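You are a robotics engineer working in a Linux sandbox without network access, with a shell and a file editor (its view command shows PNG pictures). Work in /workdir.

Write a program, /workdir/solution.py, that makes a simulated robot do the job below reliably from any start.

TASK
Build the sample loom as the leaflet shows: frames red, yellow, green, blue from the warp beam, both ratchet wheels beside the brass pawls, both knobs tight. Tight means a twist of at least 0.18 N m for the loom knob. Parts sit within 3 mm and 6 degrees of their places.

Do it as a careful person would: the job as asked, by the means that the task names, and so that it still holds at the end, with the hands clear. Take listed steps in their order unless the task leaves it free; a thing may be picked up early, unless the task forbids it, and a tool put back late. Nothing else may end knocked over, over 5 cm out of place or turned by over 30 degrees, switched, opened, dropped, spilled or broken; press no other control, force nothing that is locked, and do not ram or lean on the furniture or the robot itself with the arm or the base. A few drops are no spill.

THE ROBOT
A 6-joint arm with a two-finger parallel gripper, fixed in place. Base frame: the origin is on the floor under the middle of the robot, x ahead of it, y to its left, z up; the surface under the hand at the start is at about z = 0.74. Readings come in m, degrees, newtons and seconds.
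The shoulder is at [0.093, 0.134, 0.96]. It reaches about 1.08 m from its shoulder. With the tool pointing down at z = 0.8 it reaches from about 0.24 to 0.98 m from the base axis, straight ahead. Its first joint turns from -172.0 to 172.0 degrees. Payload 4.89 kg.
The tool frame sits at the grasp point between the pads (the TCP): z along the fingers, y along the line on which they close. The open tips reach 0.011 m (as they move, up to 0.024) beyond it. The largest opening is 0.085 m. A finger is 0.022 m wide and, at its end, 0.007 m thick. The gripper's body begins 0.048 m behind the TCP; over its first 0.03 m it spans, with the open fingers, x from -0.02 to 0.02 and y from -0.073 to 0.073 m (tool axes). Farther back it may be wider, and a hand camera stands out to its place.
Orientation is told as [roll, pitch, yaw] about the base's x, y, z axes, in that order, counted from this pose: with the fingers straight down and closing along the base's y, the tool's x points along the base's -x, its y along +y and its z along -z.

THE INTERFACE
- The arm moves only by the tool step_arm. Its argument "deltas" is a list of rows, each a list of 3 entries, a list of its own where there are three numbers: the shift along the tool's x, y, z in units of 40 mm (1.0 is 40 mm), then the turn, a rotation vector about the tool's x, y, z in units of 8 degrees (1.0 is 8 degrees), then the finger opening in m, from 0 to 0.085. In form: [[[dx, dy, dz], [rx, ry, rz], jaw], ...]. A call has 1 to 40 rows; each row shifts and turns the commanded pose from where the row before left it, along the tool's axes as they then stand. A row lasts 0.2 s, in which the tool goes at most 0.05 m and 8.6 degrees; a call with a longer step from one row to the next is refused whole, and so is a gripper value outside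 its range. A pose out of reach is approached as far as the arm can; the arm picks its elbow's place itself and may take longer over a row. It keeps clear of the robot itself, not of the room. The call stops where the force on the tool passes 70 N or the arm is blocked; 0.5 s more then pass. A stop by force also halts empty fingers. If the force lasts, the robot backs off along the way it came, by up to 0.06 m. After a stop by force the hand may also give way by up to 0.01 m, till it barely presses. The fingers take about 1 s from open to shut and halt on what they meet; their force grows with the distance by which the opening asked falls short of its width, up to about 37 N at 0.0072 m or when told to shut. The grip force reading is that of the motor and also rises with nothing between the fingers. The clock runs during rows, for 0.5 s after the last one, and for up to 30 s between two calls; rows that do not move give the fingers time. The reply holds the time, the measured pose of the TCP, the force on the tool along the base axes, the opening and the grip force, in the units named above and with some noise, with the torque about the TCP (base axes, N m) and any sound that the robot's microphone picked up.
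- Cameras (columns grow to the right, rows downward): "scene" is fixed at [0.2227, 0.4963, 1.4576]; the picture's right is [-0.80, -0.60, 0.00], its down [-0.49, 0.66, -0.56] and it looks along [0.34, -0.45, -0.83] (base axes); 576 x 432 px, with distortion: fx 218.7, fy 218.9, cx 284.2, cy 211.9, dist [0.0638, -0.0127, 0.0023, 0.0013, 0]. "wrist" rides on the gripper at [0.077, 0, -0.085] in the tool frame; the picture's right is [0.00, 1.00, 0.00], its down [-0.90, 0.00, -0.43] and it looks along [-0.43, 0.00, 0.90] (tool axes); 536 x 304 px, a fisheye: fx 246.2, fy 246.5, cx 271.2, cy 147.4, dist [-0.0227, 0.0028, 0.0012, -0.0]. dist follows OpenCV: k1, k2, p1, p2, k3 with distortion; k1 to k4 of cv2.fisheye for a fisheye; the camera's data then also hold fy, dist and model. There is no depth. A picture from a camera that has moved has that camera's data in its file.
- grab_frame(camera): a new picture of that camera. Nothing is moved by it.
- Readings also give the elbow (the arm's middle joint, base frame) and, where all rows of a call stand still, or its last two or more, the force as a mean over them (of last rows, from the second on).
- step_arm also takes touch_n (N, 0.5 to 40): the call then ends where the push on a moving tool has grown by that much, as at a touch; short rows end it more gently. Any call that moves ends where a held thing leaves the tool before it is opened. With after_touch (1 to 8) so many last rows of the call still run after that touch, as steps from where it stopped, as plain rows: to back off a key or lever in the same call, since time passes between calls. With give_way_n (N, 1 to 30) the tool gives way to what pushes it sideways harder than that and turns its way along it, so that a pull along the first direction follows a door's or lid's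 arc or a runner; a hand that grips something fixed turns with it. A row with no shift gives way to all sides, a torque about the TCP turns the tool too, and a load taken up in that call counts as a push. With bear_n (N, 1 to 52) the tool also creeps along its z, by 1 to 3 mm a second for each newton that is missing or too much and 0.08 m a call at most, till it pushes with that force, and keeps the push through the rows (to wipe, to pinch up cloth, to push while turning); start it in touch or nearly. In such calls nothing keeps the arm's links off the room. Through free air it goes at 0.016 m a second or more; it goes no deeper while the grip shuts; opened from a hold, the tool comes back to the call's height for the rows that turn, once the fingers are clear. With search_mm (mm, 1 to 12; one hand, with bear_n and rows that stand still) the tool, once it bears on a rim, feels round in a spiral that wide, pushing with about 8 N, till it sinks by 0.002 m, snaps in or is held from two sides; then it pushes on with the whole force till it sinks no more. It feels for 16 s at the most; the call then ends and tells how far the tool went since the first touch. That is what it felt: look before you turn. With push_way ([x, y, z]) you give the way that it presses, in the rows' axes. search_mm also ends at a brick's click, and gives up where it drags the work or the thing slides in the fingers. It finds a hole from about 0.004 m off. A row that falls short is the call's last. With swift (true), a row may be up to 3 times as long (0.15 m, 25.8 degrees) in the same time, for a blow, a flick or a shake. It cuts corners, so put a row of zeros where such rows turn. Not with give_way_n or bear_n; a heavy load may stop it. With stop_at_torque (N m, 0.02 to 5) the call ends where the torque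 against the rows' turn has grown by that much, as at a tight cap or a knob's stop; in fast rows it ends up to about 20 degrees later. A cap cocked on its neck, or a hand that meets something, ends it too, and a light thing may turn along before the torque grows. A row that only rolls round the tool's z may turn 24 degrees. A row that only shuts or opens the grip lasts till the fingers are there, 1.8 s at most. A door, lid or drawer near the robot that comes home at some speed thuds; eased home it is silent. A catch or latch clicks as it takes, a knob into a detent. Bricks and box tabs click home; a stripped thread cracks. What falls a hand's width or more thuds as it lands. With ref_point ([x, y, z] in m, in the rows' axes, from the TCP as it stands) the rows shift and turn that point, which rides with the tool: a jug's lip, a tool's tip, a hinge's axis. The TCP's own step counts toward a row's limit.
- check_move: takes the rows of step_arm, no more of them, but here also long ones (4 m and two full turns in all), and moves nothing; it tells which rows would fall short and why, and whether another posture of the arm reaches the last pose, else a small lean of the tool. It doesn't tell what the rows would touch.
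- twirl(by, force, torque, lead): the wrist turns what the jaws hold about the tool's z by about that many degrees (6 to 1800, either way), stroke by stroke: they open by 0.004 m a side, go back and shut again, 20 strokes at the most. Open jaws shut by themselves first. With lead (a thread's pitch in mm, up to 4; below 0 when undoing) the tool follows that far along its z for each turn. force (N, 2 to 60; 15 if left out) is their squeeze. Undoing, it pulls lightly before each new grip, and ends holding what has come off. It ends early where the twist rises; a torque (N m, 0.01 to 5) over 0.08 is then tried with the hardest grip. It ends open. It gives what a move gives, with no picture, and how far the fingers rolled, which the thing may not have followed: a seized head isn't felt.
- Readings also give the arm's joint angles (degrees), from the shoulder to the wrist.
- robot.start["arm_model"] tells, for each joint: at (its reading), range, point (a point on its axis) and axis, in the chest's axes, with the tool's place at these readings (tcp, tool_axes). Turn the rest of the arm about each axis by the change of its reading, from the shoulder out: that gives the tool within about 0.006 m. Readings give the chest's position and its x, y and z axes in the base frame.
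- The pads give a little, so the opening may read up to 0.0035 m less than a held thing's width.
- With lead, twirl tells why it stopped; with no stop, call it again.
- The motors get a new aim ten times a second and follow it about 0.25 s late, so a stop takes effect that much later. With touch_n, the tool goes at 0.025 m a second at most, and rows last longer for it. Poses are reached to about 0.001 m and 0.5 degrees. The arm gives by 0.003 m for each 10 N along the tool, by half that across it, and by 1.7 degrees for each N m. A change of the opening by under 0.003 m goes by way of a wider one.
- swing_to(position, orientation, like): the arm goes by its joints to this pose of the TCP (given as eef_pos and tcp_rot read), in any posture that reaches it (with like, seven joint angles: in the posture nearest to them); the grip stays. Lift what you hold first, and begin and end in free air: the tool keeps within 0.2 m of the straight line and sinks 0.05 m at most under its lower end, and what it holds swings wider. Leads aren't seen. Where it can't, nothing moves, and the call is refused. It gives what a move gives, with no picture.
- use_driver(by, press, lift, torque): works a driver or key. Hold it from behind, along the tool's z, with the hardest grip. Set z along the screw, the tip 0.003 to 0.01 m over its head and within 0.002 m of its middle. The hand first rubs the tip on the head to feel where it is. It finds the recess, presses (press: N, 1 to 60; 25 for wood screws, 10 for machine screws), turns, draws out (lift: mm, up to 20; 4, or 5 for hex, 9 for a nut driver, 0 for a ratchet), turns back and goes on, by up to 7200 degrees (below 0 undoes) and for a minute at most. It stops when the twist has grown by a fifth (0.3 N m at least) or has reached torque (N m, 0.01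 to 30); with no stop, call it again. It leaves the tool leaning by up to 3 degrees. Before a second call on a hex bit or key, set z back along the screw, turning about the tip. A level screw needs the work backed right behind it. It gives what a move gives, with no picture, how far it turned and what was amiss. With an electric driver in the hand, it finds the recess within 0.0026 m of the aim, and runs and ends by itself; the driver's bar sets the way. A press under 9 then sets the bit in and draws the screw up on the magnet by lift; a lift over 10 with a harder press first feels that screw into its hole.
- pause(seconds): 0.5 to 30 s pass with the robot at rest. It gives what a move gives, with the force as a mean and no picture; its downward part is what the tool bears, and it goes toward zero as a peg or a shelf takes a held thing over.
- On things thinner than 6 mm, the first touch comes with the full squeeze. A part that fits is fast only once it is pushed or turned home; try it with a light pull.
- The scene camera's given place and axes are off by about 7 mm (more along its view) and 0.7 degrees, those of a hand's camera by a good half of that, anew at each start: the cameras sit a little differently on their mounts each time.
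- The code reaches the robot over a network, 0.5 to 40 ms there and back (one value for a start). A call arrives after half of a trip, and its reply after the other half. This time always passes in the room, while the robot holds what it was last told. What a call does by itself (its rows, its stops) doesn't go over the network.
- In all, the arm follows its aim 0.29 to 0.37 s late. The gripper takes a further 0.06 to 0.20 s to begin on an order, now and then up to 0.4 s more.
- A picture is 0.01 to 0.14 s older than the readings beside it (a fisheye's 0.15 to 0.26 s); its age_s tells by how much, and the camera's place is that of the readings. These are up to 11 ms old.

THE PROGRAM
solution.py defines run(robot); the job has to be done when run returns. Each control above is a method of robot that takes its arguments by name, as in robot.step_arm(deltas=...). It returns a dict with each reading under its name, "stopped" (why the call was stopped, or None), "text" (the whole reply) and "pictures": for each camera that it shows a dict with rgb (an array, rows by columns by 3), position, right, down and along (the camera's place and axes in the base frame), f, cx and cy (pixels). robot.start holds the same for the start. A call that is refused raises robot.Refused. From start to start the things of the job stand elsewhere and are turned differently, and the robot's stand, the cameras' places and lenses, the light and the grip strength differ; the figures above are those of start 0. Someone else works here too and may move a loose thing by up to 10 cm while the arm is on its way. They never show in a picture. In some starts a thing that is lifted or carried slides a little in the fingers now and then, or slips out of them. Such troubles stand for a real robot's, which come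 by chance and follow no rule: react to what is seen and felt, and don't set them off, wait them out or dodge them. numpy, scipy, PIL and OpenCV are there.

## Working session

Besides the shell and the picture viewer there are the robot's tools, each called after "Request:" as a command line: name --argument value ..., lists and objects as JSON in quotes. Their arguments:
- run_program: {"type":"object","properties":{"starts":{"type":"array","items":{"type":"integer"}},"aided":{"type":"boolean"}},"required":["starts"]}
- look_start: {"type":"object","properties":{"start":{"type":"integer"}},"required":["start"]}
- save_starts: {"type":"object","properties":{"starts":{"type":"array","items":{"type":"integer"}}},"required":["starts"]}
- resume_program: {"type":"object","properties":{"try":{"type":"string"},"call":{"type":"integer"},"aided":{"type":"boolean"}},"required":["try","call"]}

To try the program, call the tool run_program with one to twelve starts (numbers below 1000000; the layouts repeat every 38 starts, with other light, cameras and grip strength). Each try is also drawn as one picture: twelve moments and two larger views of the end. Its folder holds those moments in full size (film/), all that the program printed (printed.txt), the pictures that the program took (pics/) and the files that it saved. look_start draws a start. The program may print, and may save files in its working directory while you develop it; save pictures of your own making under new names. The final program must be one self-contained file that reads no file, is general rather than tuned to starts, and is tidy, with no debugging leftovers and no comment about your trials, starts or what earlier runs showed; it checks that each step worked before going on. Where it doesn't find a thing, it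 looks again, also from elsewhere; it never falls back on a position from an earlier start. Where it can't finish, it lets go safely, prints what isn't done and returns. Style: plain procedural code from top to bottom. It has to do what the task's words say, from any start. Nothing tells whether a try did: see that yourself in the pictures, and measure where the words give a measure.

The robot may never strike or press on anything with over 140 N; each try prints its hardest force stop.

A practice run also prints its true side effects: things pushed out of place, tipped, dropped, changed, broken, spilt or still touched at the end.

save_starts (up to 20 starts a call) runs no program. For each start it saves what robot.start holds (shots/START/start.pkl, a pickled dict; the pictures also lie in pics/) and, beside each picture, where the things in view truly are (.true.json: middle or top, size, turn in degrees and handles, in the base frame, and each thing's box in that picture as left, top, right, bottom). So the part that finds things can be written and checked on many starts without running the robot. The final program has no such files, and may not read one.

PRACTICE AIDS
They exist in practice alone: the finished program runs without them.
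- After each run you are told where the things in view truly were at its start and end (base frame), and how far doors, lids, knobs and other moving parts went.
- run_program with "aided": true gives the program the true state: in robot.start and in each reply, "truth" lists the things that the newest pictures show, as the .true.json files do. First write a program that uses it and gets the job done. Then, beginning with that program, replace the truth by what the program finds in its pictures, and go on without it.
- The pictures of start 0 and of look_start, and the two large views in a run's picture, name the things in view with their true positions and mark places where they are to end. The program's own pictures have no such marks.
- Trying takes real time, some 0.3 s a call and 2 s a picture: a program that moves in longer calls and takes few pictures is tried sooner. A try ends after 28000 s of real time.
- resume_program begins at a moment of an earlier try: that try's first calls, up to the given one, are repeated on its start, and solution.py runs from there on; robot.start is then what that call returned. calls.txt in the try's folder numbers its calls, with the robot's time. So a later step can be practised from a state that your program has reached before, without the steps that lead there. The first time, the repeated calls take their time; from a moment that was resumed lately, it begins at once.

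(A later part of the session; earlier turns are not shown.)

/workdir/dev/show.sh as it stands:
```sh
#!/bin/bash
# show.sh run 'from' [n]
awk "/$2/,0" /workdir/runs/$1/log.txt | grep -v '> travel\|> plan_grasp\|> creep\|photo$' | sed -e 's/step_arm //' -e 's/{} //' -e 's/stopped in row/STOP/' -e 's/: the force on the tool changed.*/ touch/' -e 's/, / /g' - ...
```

```bash
cd /workdir && W=135 dev/show.sh 022_start10 '=== drop first knob' 400 | grep -v 'pause\|tumbled\|judge\|^ *<\|Setback \(locate\|pick_up\|look\|set_down\|put_in\)' | sed -e 's/ T \[.*//' | sed -n '16,56p'; sed -n '714,735p' runs/022_start8/log.txt | grep -v pause | sed -e 's/ T \[.*//' | cut -c1-130
```

```text
 #1672 rows 7 {'touch_n': 10} t 6643.1 p [ 226.1 -523.4 802. ] r [-0.1 0.0 -94.4] F [-0.1 0.7 0.5]
> put_in first knob
 #1673 rows 24 t 6648.9 p [ 603.6 -477.5 938.7] r [0.0 0.0 -59.6] F [0.0 0.4 -0.4]
 loom q 0.66 [ 554.53 -421.27 739.99] yaw -149.66 tilt 0.0 
 #1675 rows 3 t 6652.1 p [ 603.8 -477.5 922.8] r [0.0 0.0 -59.6] F [-0.5 0.2 0.5]
first knob: it slipped out of the fingers 
> locate first knob
 #1676 rows 1 t 6654.0 p [ 603.9 -477.5 922.8] r [0.0 0.0 -59.6] F [0.3 -1.3 -1.2]
 > look_around first knob
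 #1677 rows 11 t 6656.9 p [ 623.4 -454.3 999.9] r [-0.1 -0.1 -128.4] F [-0.1 0.6 0.1]
 #1679 rows 14 t 6660.6 p [ 581.4 -459. 999.8] r [-0.3 0.0 -38.5] F [-0.4 0.1 0.3]
 #1681 rows 14 t 6664.2 p [ 586.2 -501.6 1000.1] r [0.1 0.2 51.4] F [-0.1 0.7 -0.1]
 grasp None
 #1683 rows 7 t 6696.3 p [ 764.5 -530.5 964.6] r [0.1 0.0 53.8] F [-0.1 -0.2 -0.8]
 #1685 rows 16 t 6700.4 p [ 794.7 -578.8 902.3] r [0.2 -15.0 -36.3] F [-1.0 0.2 -0.6]
 grasp None
 #1687 rows 15 t 6729.0 p [ 675.7 -641.1 919.6] r [0.1 -0.1 45.3] F [0.1 -0.1 0.5]
 #1689 rows 16 t 6733.0 p [ 698.5 -691.5 896.9] r [-0.1 -15.2 -44.7] F [0.4 0.2 -0.7]
 grasp [ -16.71 -6.08 17.63 65.62 11.57 -147.38] open 47 direct False turns 0
 #1691 rows 13 t 6766.4 p [ 755.3 -254.6 877.3] r [-14.1 5.0 10.4] F [-0.1 0.3 0.4]
 #1693 rows 5 t 6768.2 p [ 746. -341.5 837.5] r [-14.0 5.0 10.4] F [-0.5 0.2 0.3]
 > look_everywhere first knob
 #1695 rows 13 t 6801.6 p [ 807.8 -0.5 1041.5] r [0.0 0.0 0.2] F [0.3 1.0 0.4]
 #1697 rows 9 t 6804.2 p [ 632.2 -171.5 1039.4] r [-0.1 0.0 -15.0] F [0.1 0.5 0.2]
 #1699 rows 8 t 6806.6 p [ 461.8 -338.6 1038.5] r [0.1 0.3 -36.1] F [0.3 -0.9 0.0]
 #1701 rows 8 t 6809.0 p [ 294.7 -508.3 1039.2] r [0.1 0.3 -60.1] F [0.3 -0.3 -0.2]
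 #1703 rows 9 t 6811.6 p [ 128.6 -682.5 1038.1] r [0.1 0.1 -79.4] F [-0.5 -0.3 -0.6]
 #1705 rows 8 t 6814.1 p [ 287.3 -807.5 1028. ] r [0.2 -12.0 -70.7] F [0.5 -0.1 0.3]
 #1707 rows 8 t 6816.5 p [ 476.8 -692. 1040.3] r [0.0 -0.3 -55.4] F [-1.0 0.1 0.5]
 #1709 rows 9 t 6819.1 p [ 646.6 -520.6 1039.2] r [-0.3 0.0 -39.0] F [0.0 -0.7 0.0]
 #1711 rows 9 t 6821.7 p [ 819.2 -349.5 1041. ] r [-0.1 0.0 -23.1] F [0.2 0.2 0.2]
 #1713 rows 8 t 6824.2 p [ 932.3 -167.9 1028.2] r [0.1 -11.9 -10.2] F [-0.7 0.0 -0.1]
 > sort_out
 yellow heddle frame [ 826.36 -419.11 742.8 ] yaw 20.86 tilt 90.0
 reed [ 229.29 -515.73 739.97] yaw -135.33 tilt 89.8
 reed rail [ 470.06 -215. 751.54] yaw -135.06 tilt 1.5
 back cross beam [ 652.09 -263.93 747.8 ] yaw -54.69 tilt 0.1
 first knob [ 201.14 -661.63 756.92] yaw 94.90 tilt 0.0
 second knob [ 410.15 -510.67 755.88] yaw -156.14 tilt 0.0
 grasp [ 0. -0. 19.93 0. 0. 180. ] open 47 direct True turns 0
 #1715 rows 24 t 6859.7 p [ 272.5 -675.8 905.2] r [0.0 0.1 -84.9] F [0.2 0.0 -0.2]
 !! Setback settle the arm does not get there
 !! Setback put_in the arm does not get there
take-up roller: the arm does not get there 
> set_down take-up roller
 > travel
  #253 step_arm rows 27 {} t 1111.3 p [ 416.1 -376.3  816.3] r [-0.3, -0.8, -150.9] F [0.3, 0.0, -1.0]
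  !! Setback travel the arm does not get there
 !! Setback set_down the arm does not get there
take-up roller: the arm does not get there 
> set_down take-up roller
 > travel
  #257 step_arm rows 3 {} t 1115.8 p [ 412.4 -380.6  825.4] r [0.0, 1.1, -150.5] F [0.5, 0.1, -0.9]
 #258 photo
 grip q 0.91 [35.99  0.74 20.89 -0.03 -2.2  -0.17] truth d [-1.6  -0.1  -0.25] dyaw -3.3 tilt 68
 #259 step_arm rows 5 {} t 1117.6 p [ 412.6 -381.2  796. ] r [0.0, 2.4, -150.1] F [0.2, -0.6, -1.2]
 #260 step_arm rows 18 {'touch_n': 3.5} t 1121.9 p [ 412.2 -382.7  773.3] r [0.1, 2.8, -150.0] F [0.2, 0.7, 0.0]
 #261 step_arm rows 4 {'touch_n': 3.5} t 1123.1 p [ 412.1 -381.7  773.2] r [0.3, 2.8, -150.1] F [0.8, 0.7, 0.3]
 > let_go take-up roller
  #262 step_arm rows 1 {} t 1124.1 p [ 411.9 -382.7  772.2] r [-0.2, 2.5, -150.1] F [-0.5, 0.3, -0.4]
```

```bash
cd /workdir && awk '/=== drop first knob/,0' runs/022_start10/log.txt | grep -v 'pause\|tumbled\|judge\|^ *<\|photo$\|> travel\|Setback \(locate\|pick_up\|look\|set_down\|put_in\)' | grep -m1 -B9 -A12 'Setback.*does not get' | sed -e 's/ T \[.*gap/ g/' -e 's/step_arm //' -e 's/  */ /g' | cut -c1-140
```

```text
 grip q 0.69 [ 1.03 0.3 18.68 -0.01 -0.24 0. ] 
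 #1724 rows 7 {'touch_n': 10} t 6878.4 p [ 202.7 -662.4 805.5] r [0.0, 0.2, -87.3] F [-0.3, -0.8, -0.4] g 28.0 42.0 
> put_in first knob
 #1725 rows 26 {} t 6884.6 p [ 605.9 -479.1 933.2] r [-0.1, 0.2, -59.8] F [-0.8, -0.4, 0.1] g 28.0 41.5 
 loom q 0.66 [ 554.68 -421.32 739.99] yaw -149.70 tilt 0.0 
 #1727 rows 3 {} t 6886.2 p [ 606. -478.8 920.9] r [0.0, 0.1, -59.8] F [-1.0, 0.0, 6.4] g 28.0 41.9 
 grip q 0.48 [ 0.7 0.68 19.36 -0.01 -0.02 0.01] 
 loom q 0.65 [ 554.31 -421.19 739.99] yaw -149.67 tilt 0.0 
 #1729 rows 3 {} t 6888.2 p [ 605.9 -478.9 920.8] r [0.1, -0.1, -59.8] F [-0.4, 4.1, 25.9] g 28.0 41.5 
 !! Setback settle the arm does not get there
first knob: the arm does not get there 
> set_down first knob
 #1733 rows 20 {} t 6897.1 p [ 555.4 -243.3 805.7] r [-0.1, 0.2, -59.8] F [0.2, 1.0, -0.3] g 26.9 42.0 
 !! Setback travel the arm does not get there
first knob: the arm does not get there 
> set_down first knob
 #1737 rows 3 {} t 6902.2 p [ 558.4 -242.7 818.4] r [-0.1, 0.2, -59.8] F [0.5, 0.3, -0.5] g 26.9 41.9 
 grip q 0.8 [ 0.19 0.7 19.59 0.02 0.62 0.01] 
 #1739 rows 4 {} t 6903.9 p [ 557.1 -241.2 788.8] r [0.1, -0.7, -60.2] F [0.3, -0.3, -0.2] g 26.9 41.8 
 #1740 rows 18 {'touch_n': 3.5} t 6908.0 p [ 557.4 -242.1 767.2] r [0.1, -0.7, -60.2] F [-0.5, 0.1, 0.4] g 26.9 42.0 stopped in row 18: the 
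 #1741 rows 3 {'touch_n': 3.5} t 6909.2 p [ 557.4 -242.1 767.2] r [0.1, -0.7, -60.2] F [0.6, 0.3, -0.1] g 26.9 42.6 stopped in row 3: the fo
 > let_go first knob
```

```bash
cd /workdir && f() { awk "/=== drop $2/,/=== FAILED $2/" runs/022_start$1/log.txt | grep "$3" | grep -v 'Setback \(travel\|locate\)' | sed -e 's/  */ /g' -e 's/truth d/t/' | cut -c1-${5:-105} | sed -n "$4p"; }; echo '#3'; f 10 yellow 'tumbled q 0.[5-9]\|^ *grasp\|> drag\|> make\|> pick\|> set_d\|!!' 1,22; echo '#6'; f 10 'back cross' 'judge 2 q 0.[5-9]\|^ *grasp\|> drag\|> make\|> set_d\|!!' 4,16; echo '#13'; f 16 castle 'judge 2\|tumbled q 0.[4-9]\|^ *grasp\|> look\|^ *castle\|!!' 1,14
```

```text
#3
 grasp [ 0. 0. 44.09 0. -0. 0. ] open 28 direct True turns 0
 grasp [ 0. 0. 44.09 -0. -0. -0. ] open 28 direct True turns 0
> pick_up yellow heddle frame
 !! Setback put_in it slipped out of the fingers
 tumbled q 0.74 [ 750.89 -364.01 762.45] yaw -55.61 tilt 58.4 t [-1.11 0.99 -0.55] dyaw -179.6 tilt 120
 tumbled q 0.72 [ 750.92 -364.1 762.64] yaw -55.46 tilt 58.6 t [-1.08 0.9 -0.36] dyaw -179.5 tilt 120
 grasp None
 grasp None
> make_room yellow heddle frame
 grasp None
 grasp None
 > drag_clear yellow heddle frame
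 tumbled q 0.66 [ 752.94 -367.24 761.66] yaw -53.34 tilt 121.7 t [-1.06 0.76 -1.34] dyaw 179.7 tilt 120
 grasp None
 grasp None
> make_room yellow heddle frame
 grasp None
 grasp None
 > drag_clear yellow heddle frame
 tumbled q 0.67 [ 755.98 -369.99 761.37] yaw -50.63 tilt 58.4 t [-1.02 0.01 -1.63] dyaw -179.6 tilt 120
 tumbled q 0.66 [ 755.97 -370. 761.32] yaw -50.59 tilt 58.4 t [-1.03 -0. -1.68] dyaw -179.6 tilt 120
 tumbled q 0.66 [ 755.95 -370.12 761.18] yaw 129.48 tilt 121.5 t [-1.05 -0.12 -1.82] dyaw 0.5 tilt 120
#6
 grasp [-8. 0. 17.72 0. -0. -0. ] open 42 direct True turns 0
 !! Setback put_in it slipped out of the fingers
 grasp [-55. 0. 17.72 0. -0. -0. ] open 42 direct True turns 0
 judge 2 q 0.81 [ 670.83 -288.99 747.72] yaw -55.53 tilt 0.1 t [-0.17 1.01 -1.28] dyaw -179.5 tilt 180
 judge 2 q 0.68 [ 670.1 -288.72 754.64] yaw -55.50 tilt 77.7 t [-0.9 1.28 5.64] dyaw -179.5 tilt 180
 grasp [-55. -0. 17.72 -0. -0. -0. ] open 42 direct True turns 0
 !! Setback pick_up a finger met something
 grasp [-81.87 0. 20.1 -0. -24. -0. ] open 42 direct True turns 0
 judge 2 q 0.81 [ 670.89 -288.96 747.8 ] yaw -55.56 tilt 0.0 t [-0.11 1.04 -1.2 ] dyaw -179.6 tilt 180
 judge 2 q 0.58 [ 669.95 -287.89 749.92] yaw -56.80 tilt 90.0 t [-1.05 2.11 0.92] dyaw 179.2 tilt 180
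 grasp [-81.87 0. 20.1 0. -24. 0. ] open 42 direct True turns 0
 !! Setback pick_up a finger met something
 grasp None
#13
 grasp None
 judge 2 q 0.82 [ 170.41 -981.68 752.61] yaw -69.73 tilt 7.1 t [ 0.41 0.32 -1.39] dyaw 0.3 tilt 7
 judge 2 q 0.36 [ 178.89 -972.84 770.66] yaw -69.42 tilt 107.4 t [ 8.89 9.16 16.66] dyaw 0.6 tilt 7
 grasp None
 grasp [-16.52 0. 20.06 -0. -24. 0. ] open 70 direct True turns 0
 grasp [-11.42 0. 43.85 -0. -8. -0. ] open 28 direct True turns 0
 grasp [-11.42 0. 43.85 -0. -8. -0. ] open 28 direct True turns 0
 > look_around yellow heddle frame
 grasp [ 6.78 0. 43.14 25.05 -0. 178.25] open 28 direct True turns 0
 judge 2 q 0.13 [ 149.89 -968.4 771.21] yaw 112.79 tilt 23.2 t [-298.11 -302.4 -40.79] dyaw 86.8 tilt 180
 grasp [-22.78 0. 43.14 0. -16. -0. ] open 28 direct True turns 0
 judge 2 q 0.25 [ 163.37 -989.5 782.77] yaw -69.36 tilt 23.3 t [-284.63 -323.5 -29.23] dyaw -95.4 tilt 18
 > look_everywhere yellow heddle frame
 castle board [ 170.27 -982.48 751.91] yaw -69.71 tilt 6.9t [ 0.27 -0.48 -2.09] dyaw 0.3 tilt 7
```

```bash
cd /workdir; cat build.sh; wc -l src/*.py; cat src/a_head.py src/b_models.py
```

```text
#!/bin/bash
# build.sh [final | extra.py]
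cd /workdir
cat src/*.py > solution.py
if [ "$1" != final ]; then
  echo "WRAPPED='pick_up locate put_in let_go travel survey survey_the_back get_bearings tighten set_down look_for_loom look_around look_everywhere find_loom_again drag_clear make_room in_the_way final_check'.split()" >> solution.py
  cat dev/z_debug.py >> solution.py
  [ -n "$1" ] && cat "$1" >> solution.py
fi
python3 -c "import ast;ast.parse(open('solution.py').read())" && wc -l solution.py
   72 src/a_head.py
  181 src/b_models.py
  233 src/c_vision.py
  228 src/d_find.py
  220 src/e_motion.py
  116 src/f_survey.py
  286 src/g_pick.py
  128 src/h_place.py
   54 src/i_room.py
   81 src/k_run.py
 1599 total
"""Builds the sample loom: rollers, heddle frames, reed, reed rail, cross beams, castle board, knobs.

Everything is found with the wrist camera, by fitting the edges of solid models to its pictures.
Poses are 4 x 4 matrices in metres; the models are written in millimetres.
"""
from itertools import product
from types import SimpleNamespace

import cv2
import numpy as np
from scipy import ndimage
from scipy.spatial.transform import Rotation

MM = 0.001
DEG = np.pi / 180
TABLE_Z = 0.74
UP = np.array([0.0, 0.0, 1.0])


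# ---------------------------------------------------------------- poses

def shift(x=0.0, y=0.0, z=0.0):
    pose = np.eye(4)
    pose[:3, 3] = x, y, z
    return pose


def turn(axis, degrees):
    pose = np.eye(4)
    pose[:3, :3] = Rotation.from_euler(axis, degrees, degrees=True).as_matrix()
    return pose


def twist(six):
    """The pose of a shift followed by a rotation vector."""
    pose = shift(*six[:3])
    pose[:3, :3] = cv2.Rodrigues(np.array(six[3:], float))[0]
    return pose


def raised(pose, height):
    return shift(z=height) @ pose


def untwist(pose):
    return np.r_[pose[:3, 3], Rotation.from_matrix(pose[:3, :3]).as_rotvec()]


def inverse(pose):
    return np.linalg.inv(pose)


def carry(pose, points):
    return np.asarray(points) @ pose[:3, :3].T + pose[:3, 3]


def unit(vectors):
    return vectors / (np.linalg.norm(vectors, axis=-1, keepdims=True) + 1e-12)


def heading(vector):
    return np.degrees(np.arctan2(vector[1], vector[0]))


def wrap(degrees):
    return (degrees + 180) % 360 - 180


def angle_between(a, b):
    return np.degrees(np.arccos(np.clip(unit(a) @ unit(b), -1, 1)))


# ---------------------------------------------------------------- models

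# A colour is log(red / green), log(blue / green) and log(green), each counted from the table's grey:
# first its usual value, then how far it strays. "any" stands for whatever lies behind a thing.
COLOURS = {
    "any": ((0, 0, 0), (99, 99, 99)),
    "wood": ((0.27, -0.33, -0.15), (0.11, 0.15, 0.8)),
    "walnut": ((0.21, -0.07, -0.65), (0.10, 0.11, 0.45)),
    "yarn": ((-0.14, 0.37, -0.7), (0.10, 0.15, 0.5)),
    "red": ((0.70, -0.02, -0.65), (0.22, 0.13, 0.6)),
    "yellow": ((0.16, -0.65, 0.1), (0.11, 0.30, 0.6)),
    "green": ((-0.35, -0.24, -0.25), (0.15, 0.15, 0.6)),
    "blue": ((-0.27, 0.46, -0.5), (0.14, 0.17, 0.6)),
    "black": ((0.03, 0.05, -0.9), (0.07, 0.08, 0.42)),
    "knob": ((0.08, 0.04, -0.8), (0.07, 0.08, 0.5)),
    "brass": ((0.17, -0.45, -0.4), (0.12, 0.25, 0.8)),
    "steel": ((0.03, 0.0, 0.0), (0.15, 0.2, 1.5)),
    "hole": ((0.2, -0.15, -1.2), (0.4, 0.4, 1.2)),
    "paper": ((0.0, 0.03, 0.55), (0.10, 0.12, 0.3)),
    "table": ((0.0, 0.0, -0.05), (0.05, 0.06, 0.45)),
}
COLOUR_NAMES = list(COLOURS)
COLOUR_MEAN = np.array([COLOURS[name][0] for name in COLOUR_NAMES], np.float32)
COLOUR_SPREAD = np.array([COLOURS[name][1] for name in COLOUR_NAMES], np.float32)


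def box(x, y, z, colour, axis=-1):
    """A box between these limits; with an axis, the cylinder along it that fills the box."""
    limits = np.sort(np.array([x, y, z], float), axis=1) * MM
    return SimpleNamespace(low=limits[:, 0], high=limits[:, 1], colour=COLOUR_NAMES.index(colour), axis=axis)


def rod(x, diameter, colour):
    return box(x, (-diameter / 2, diameter / 2), (-diameter / 2, diameter / 2), colour, axis=0)


def peg(x, y, z, diameter, colour):
    return box((x - diameter / 2, x + diameter / 2), (y - diameter / 2, y + diameter / 2), z, colour, axis=2)


def model(solids, spacing, fewest=2):
    """The solids with points along their edges and rims, and the edges' directions there."""
    points, tangents = [], []
    for solid in solids:
        middle, half = (solid.low + solid.high) / 2, (solid.high - solid.low) / 2
        for along in range(3) if solid.axis < 0 else [solid.axis]:
            a, b, c = np.roll(np.eye(3), -along, axis=0)
            if solid.axis < 0:
                count = max(fewest, round(2 * half[along] / (spacing * MM)))
                steps = (np.arange(count) + 0.5) / count * 2 - 1
                for corner in (b + c, b - c, c - b, -b - c):
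                    points.append(middle + (steps[:, None] * a + corner) * half)
                    tangents.append(np.tile(a, (count, 1)))
            else:
                count = max(12, round(2 * np.pi * (half @ b) / (spacing * MM)))
                angles = np.arange(count)[:, None] * 2 * np.pi / count
                for end in (a, -a):
                    points.append(middle + (end + np.cos(angles) * b + np.sin(angles) * c) * half)
                    tangents.append(np.cos(angles) * c - np.sin(angles) * b)
    low, high = np.min([s.low for s in solids], axis=0), np.max([s.high for s in solids], axis=0)
    return SimpleNamespace(solids=solids, points=np.vstack(points), tangents=np.vstack(tangents),
                           spacing=spacing * MM, low=low, high=high)


def distance_to(shape, points):
    """How far these points in the model's frame are from its solids; below 0 inside them."""
    least = np.inf
    for solid in shape.solids:
        offset, half = np.abs(points - (solid.low + solid.high) / 2), (solid.high - solid.low) / 2
        beyond = offset - half
        if solid.axis >= 0:
            radial = np.linalg.norm(np.delete(offset, solid.axis, axis=1), axis=1)
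            beyond = np.c_[beyond[:, solid.axis], radial - half[solid.axis - 1]]
        least = np.minimum(least, np.linalg.norm(np.maximum(beyond, 0), axis=1) + np.minimum(beyond.max(axis=1), 0))
    return least


def loom_model():
    """x runs from the warp beam to the take-up roller, z up from the table; the pawls are on the -y side."""
    solids = [box((-151, 151), (-82, 82), (0, 17), "wood")]
    ribs = [-61] + [slot + side * 4.6 for slot in (-45, -25, -5, 15) for side in (-1, 1)] + [31]
    for side in (1, -1):
        wall, inner = (side * 66, side * 82), (side * 57.2, side * 66)
        solids += [box((-151, 151), wall, (17, 39), "wood"), box((-61, 31), wall, (57, 117), "wood"),
                   box((-61, 31), inner, (17, 31), "wood"), box((52, 74), wall, (57, 96.6), "walnut"),
                   peg(-15, side * 74, (117, 136), 5.5, "steel"), peg(63, side * 74, (96.6, 109.5), 5, "steel")]
        solids += [box(x, wall, (39, 57), "wood") for x in ((-151, -105.8), (-94.2, 96.8), (108.4, 151))]
        solids += [box(ribs[i:i + 2], inner, (31, 116), "wood") for i in range(0, 10, 2)]
        for end in (1, -1):
            solids += [box((end * 129.2, end * 151), wall, (57, 81), "wood"),
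                       peg(end * 140, side * 74, (81, 93.6), 5, "steel"),
                       box((63 + end * 4.8, 63 + end * 11), inner, (17, 96.6), "walnut")]
    return model(solids, 5)


def roller_model(*winding):
    """x runs along the axle, the ratchet wheel is at -x."""
    return model([*winding, rod((-62, 62), 28, "wood"), rod((-86, 86), 10, "steel"), rod((-90, -86), 30, "brass")], 3)


def frame_model(height, colour):
    """Two bars and two posts; the notches where they meet stand for the bevelled corners."""
    top = height / 2
    return model([box((-62.4, 62.4), (-4, 4), (side * top, side * (top - 10.3)), colour) for side in (1, -1)]
                 + [box((side * 64.7, side * 54.7), (-4, 4), (2.3 - top, top - 2.3), colour) for side in (1, -1)], 3, 12)


def bar_model(width, height, colour):
    holes = [peg(x, 0, (-height / 2 - 0.05, height / 2 + 0.05), 7.4, "hole") for x in (-74, 74)]
    return model([box((-86, 86), (-width / 2, width / 2), (-height / 2, height / 2), colour)] + holes, 2.5)


def part(name, kind, shape, x, z, drop, y=0):
    """x, y and z give the part's place in the loom; it goes down into that place from drop higher up.

    Its rests are the ways in which it can lie, each with the quarter turns that bring it upright.
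    """
    body = shape.solids[0]
    half = body.high if kind == "roller" else shape.high
    rests = [(0, np.eye(4))]
    if kind != "roller":
        rests += [(2 if kind == "knob" else 0, turn("x", 180)), (1, turn("y", 90)), (1, turn("y", -90))]
    if kind in ("frame", "bar"):
        rests += [(2, turn("x", 90)), (2, turn("x", -90))]
    return SimpleNamespace(name=name, kind=kind, shape=shape, colour=body.colour, half=half, rests=rests,
                           place=shift(x * MM, y * MM, z * MM) @ turn("z", 90), drop=drop * MM,
                           pose=None, strayed_to=None, done=False)


def spun(item, pose, direction):
    """A round part's pose, turned about its own axis till its y lies nearest to this direction."""
    x, y, z = direction @ pose[:3, :3]
    if item.kind == "roller":
        return pose @ turn("x", heading([y, z]))
    return pose @ turn("z", heading([y, -x])) if item.kind == "knob" else pose


def stances(item, pose):
    """The ways in which the part may count as lying, the nearest first.

    Each is its quarter turns from upright, its frame turned z upward, and that frame's turn back.
    """
    pose = spun(item, pose, np.cross(UP, pose[:3, 2 if item.kind == "knob" else 0]))
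    options = [(turns, pose @ rest.T, rest) for turns, rest in item.rests]
    options.sort(key=lambda option: -option[1][2, 2] - 0.2 * (option[0] == 0))
    return options[:1] + [option for option in options[1:] if option[1][2, 2] > 0.45]


def half_sizes(item, rest):
    return np.abs(rest[:3, :3]) @ item.half


def parts_list():
    """The parts in the leaflet's order."""
    beam = bar_model(22, 18, "wood")
    knob = model([peg(0, 0, (-4, 9), 27.3, "knob"), peg(0, 0, (-9, -4), 18, "knob"),
                  peg(0, 0, (-9.05, 9.05), 7.4, "hole")], 1.5)
    return [part("warp beam", "roller", roller_model(rod((-49.5, 49.5), 41.3, "yarn")), -100, 44.8, 18),
            part("take-up roller", "roller", roller_model(), 102.6, 44.8, 18),
            part("red heddle frame", "frame", frame_model(80, "red"), -45, 71.8, 85),
            part("yellow heddle frame", "frame", frame_model(80, "yellow"), -25, 71.8, 85),
            part("green heddle frame", "frame", frame_model(80, "green"), -5, 71.8, 85),
            part("blue heddle frame", "frame", frame_model(80, "blue"), 15, 71.8, 85),
            part("reed", "frame", frame_model(64, "black"), 63, 63.8, 65),
            part("reed rail", "bar", bar_model(20, 16, "walnut"), 63, 105.4, 12),
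            part("back cross beam", "bar", beam, -140, 90.8, 12),
            part("front cross beam", "bar", beam, 140, 90.8, 12),
            part("castle board", "bar", bar_model(50, 12, "wood"), -15, 123.8, 18),
            part("first knob", "knob", knob, -15, 138.8, 6, y=74),
            part("second knob", "knob", knob, -15, 138.8, 6, y=-74)]


LOOM = loom_model()
LOOM_BULK = model([box((-153, 153), (-86, 84), (0, 60), "wood")]
                  + [box(x, (side * 56, side * 84), (0, top), "wood") for side in (1, -1)
                     for x, top in (((-63, 33), 118), ((50, 76), 108), ((128, 153), 92), ((-153, -128), 92))], 20)
LEAFLET = model([box((-210, 210), (0, 310), (-3, 0), "paper")], 10)
LEAFLET_SLOPE = 59
BENCH_LENGTH, BENCH_DEPTH = 1.32, 0.78
```

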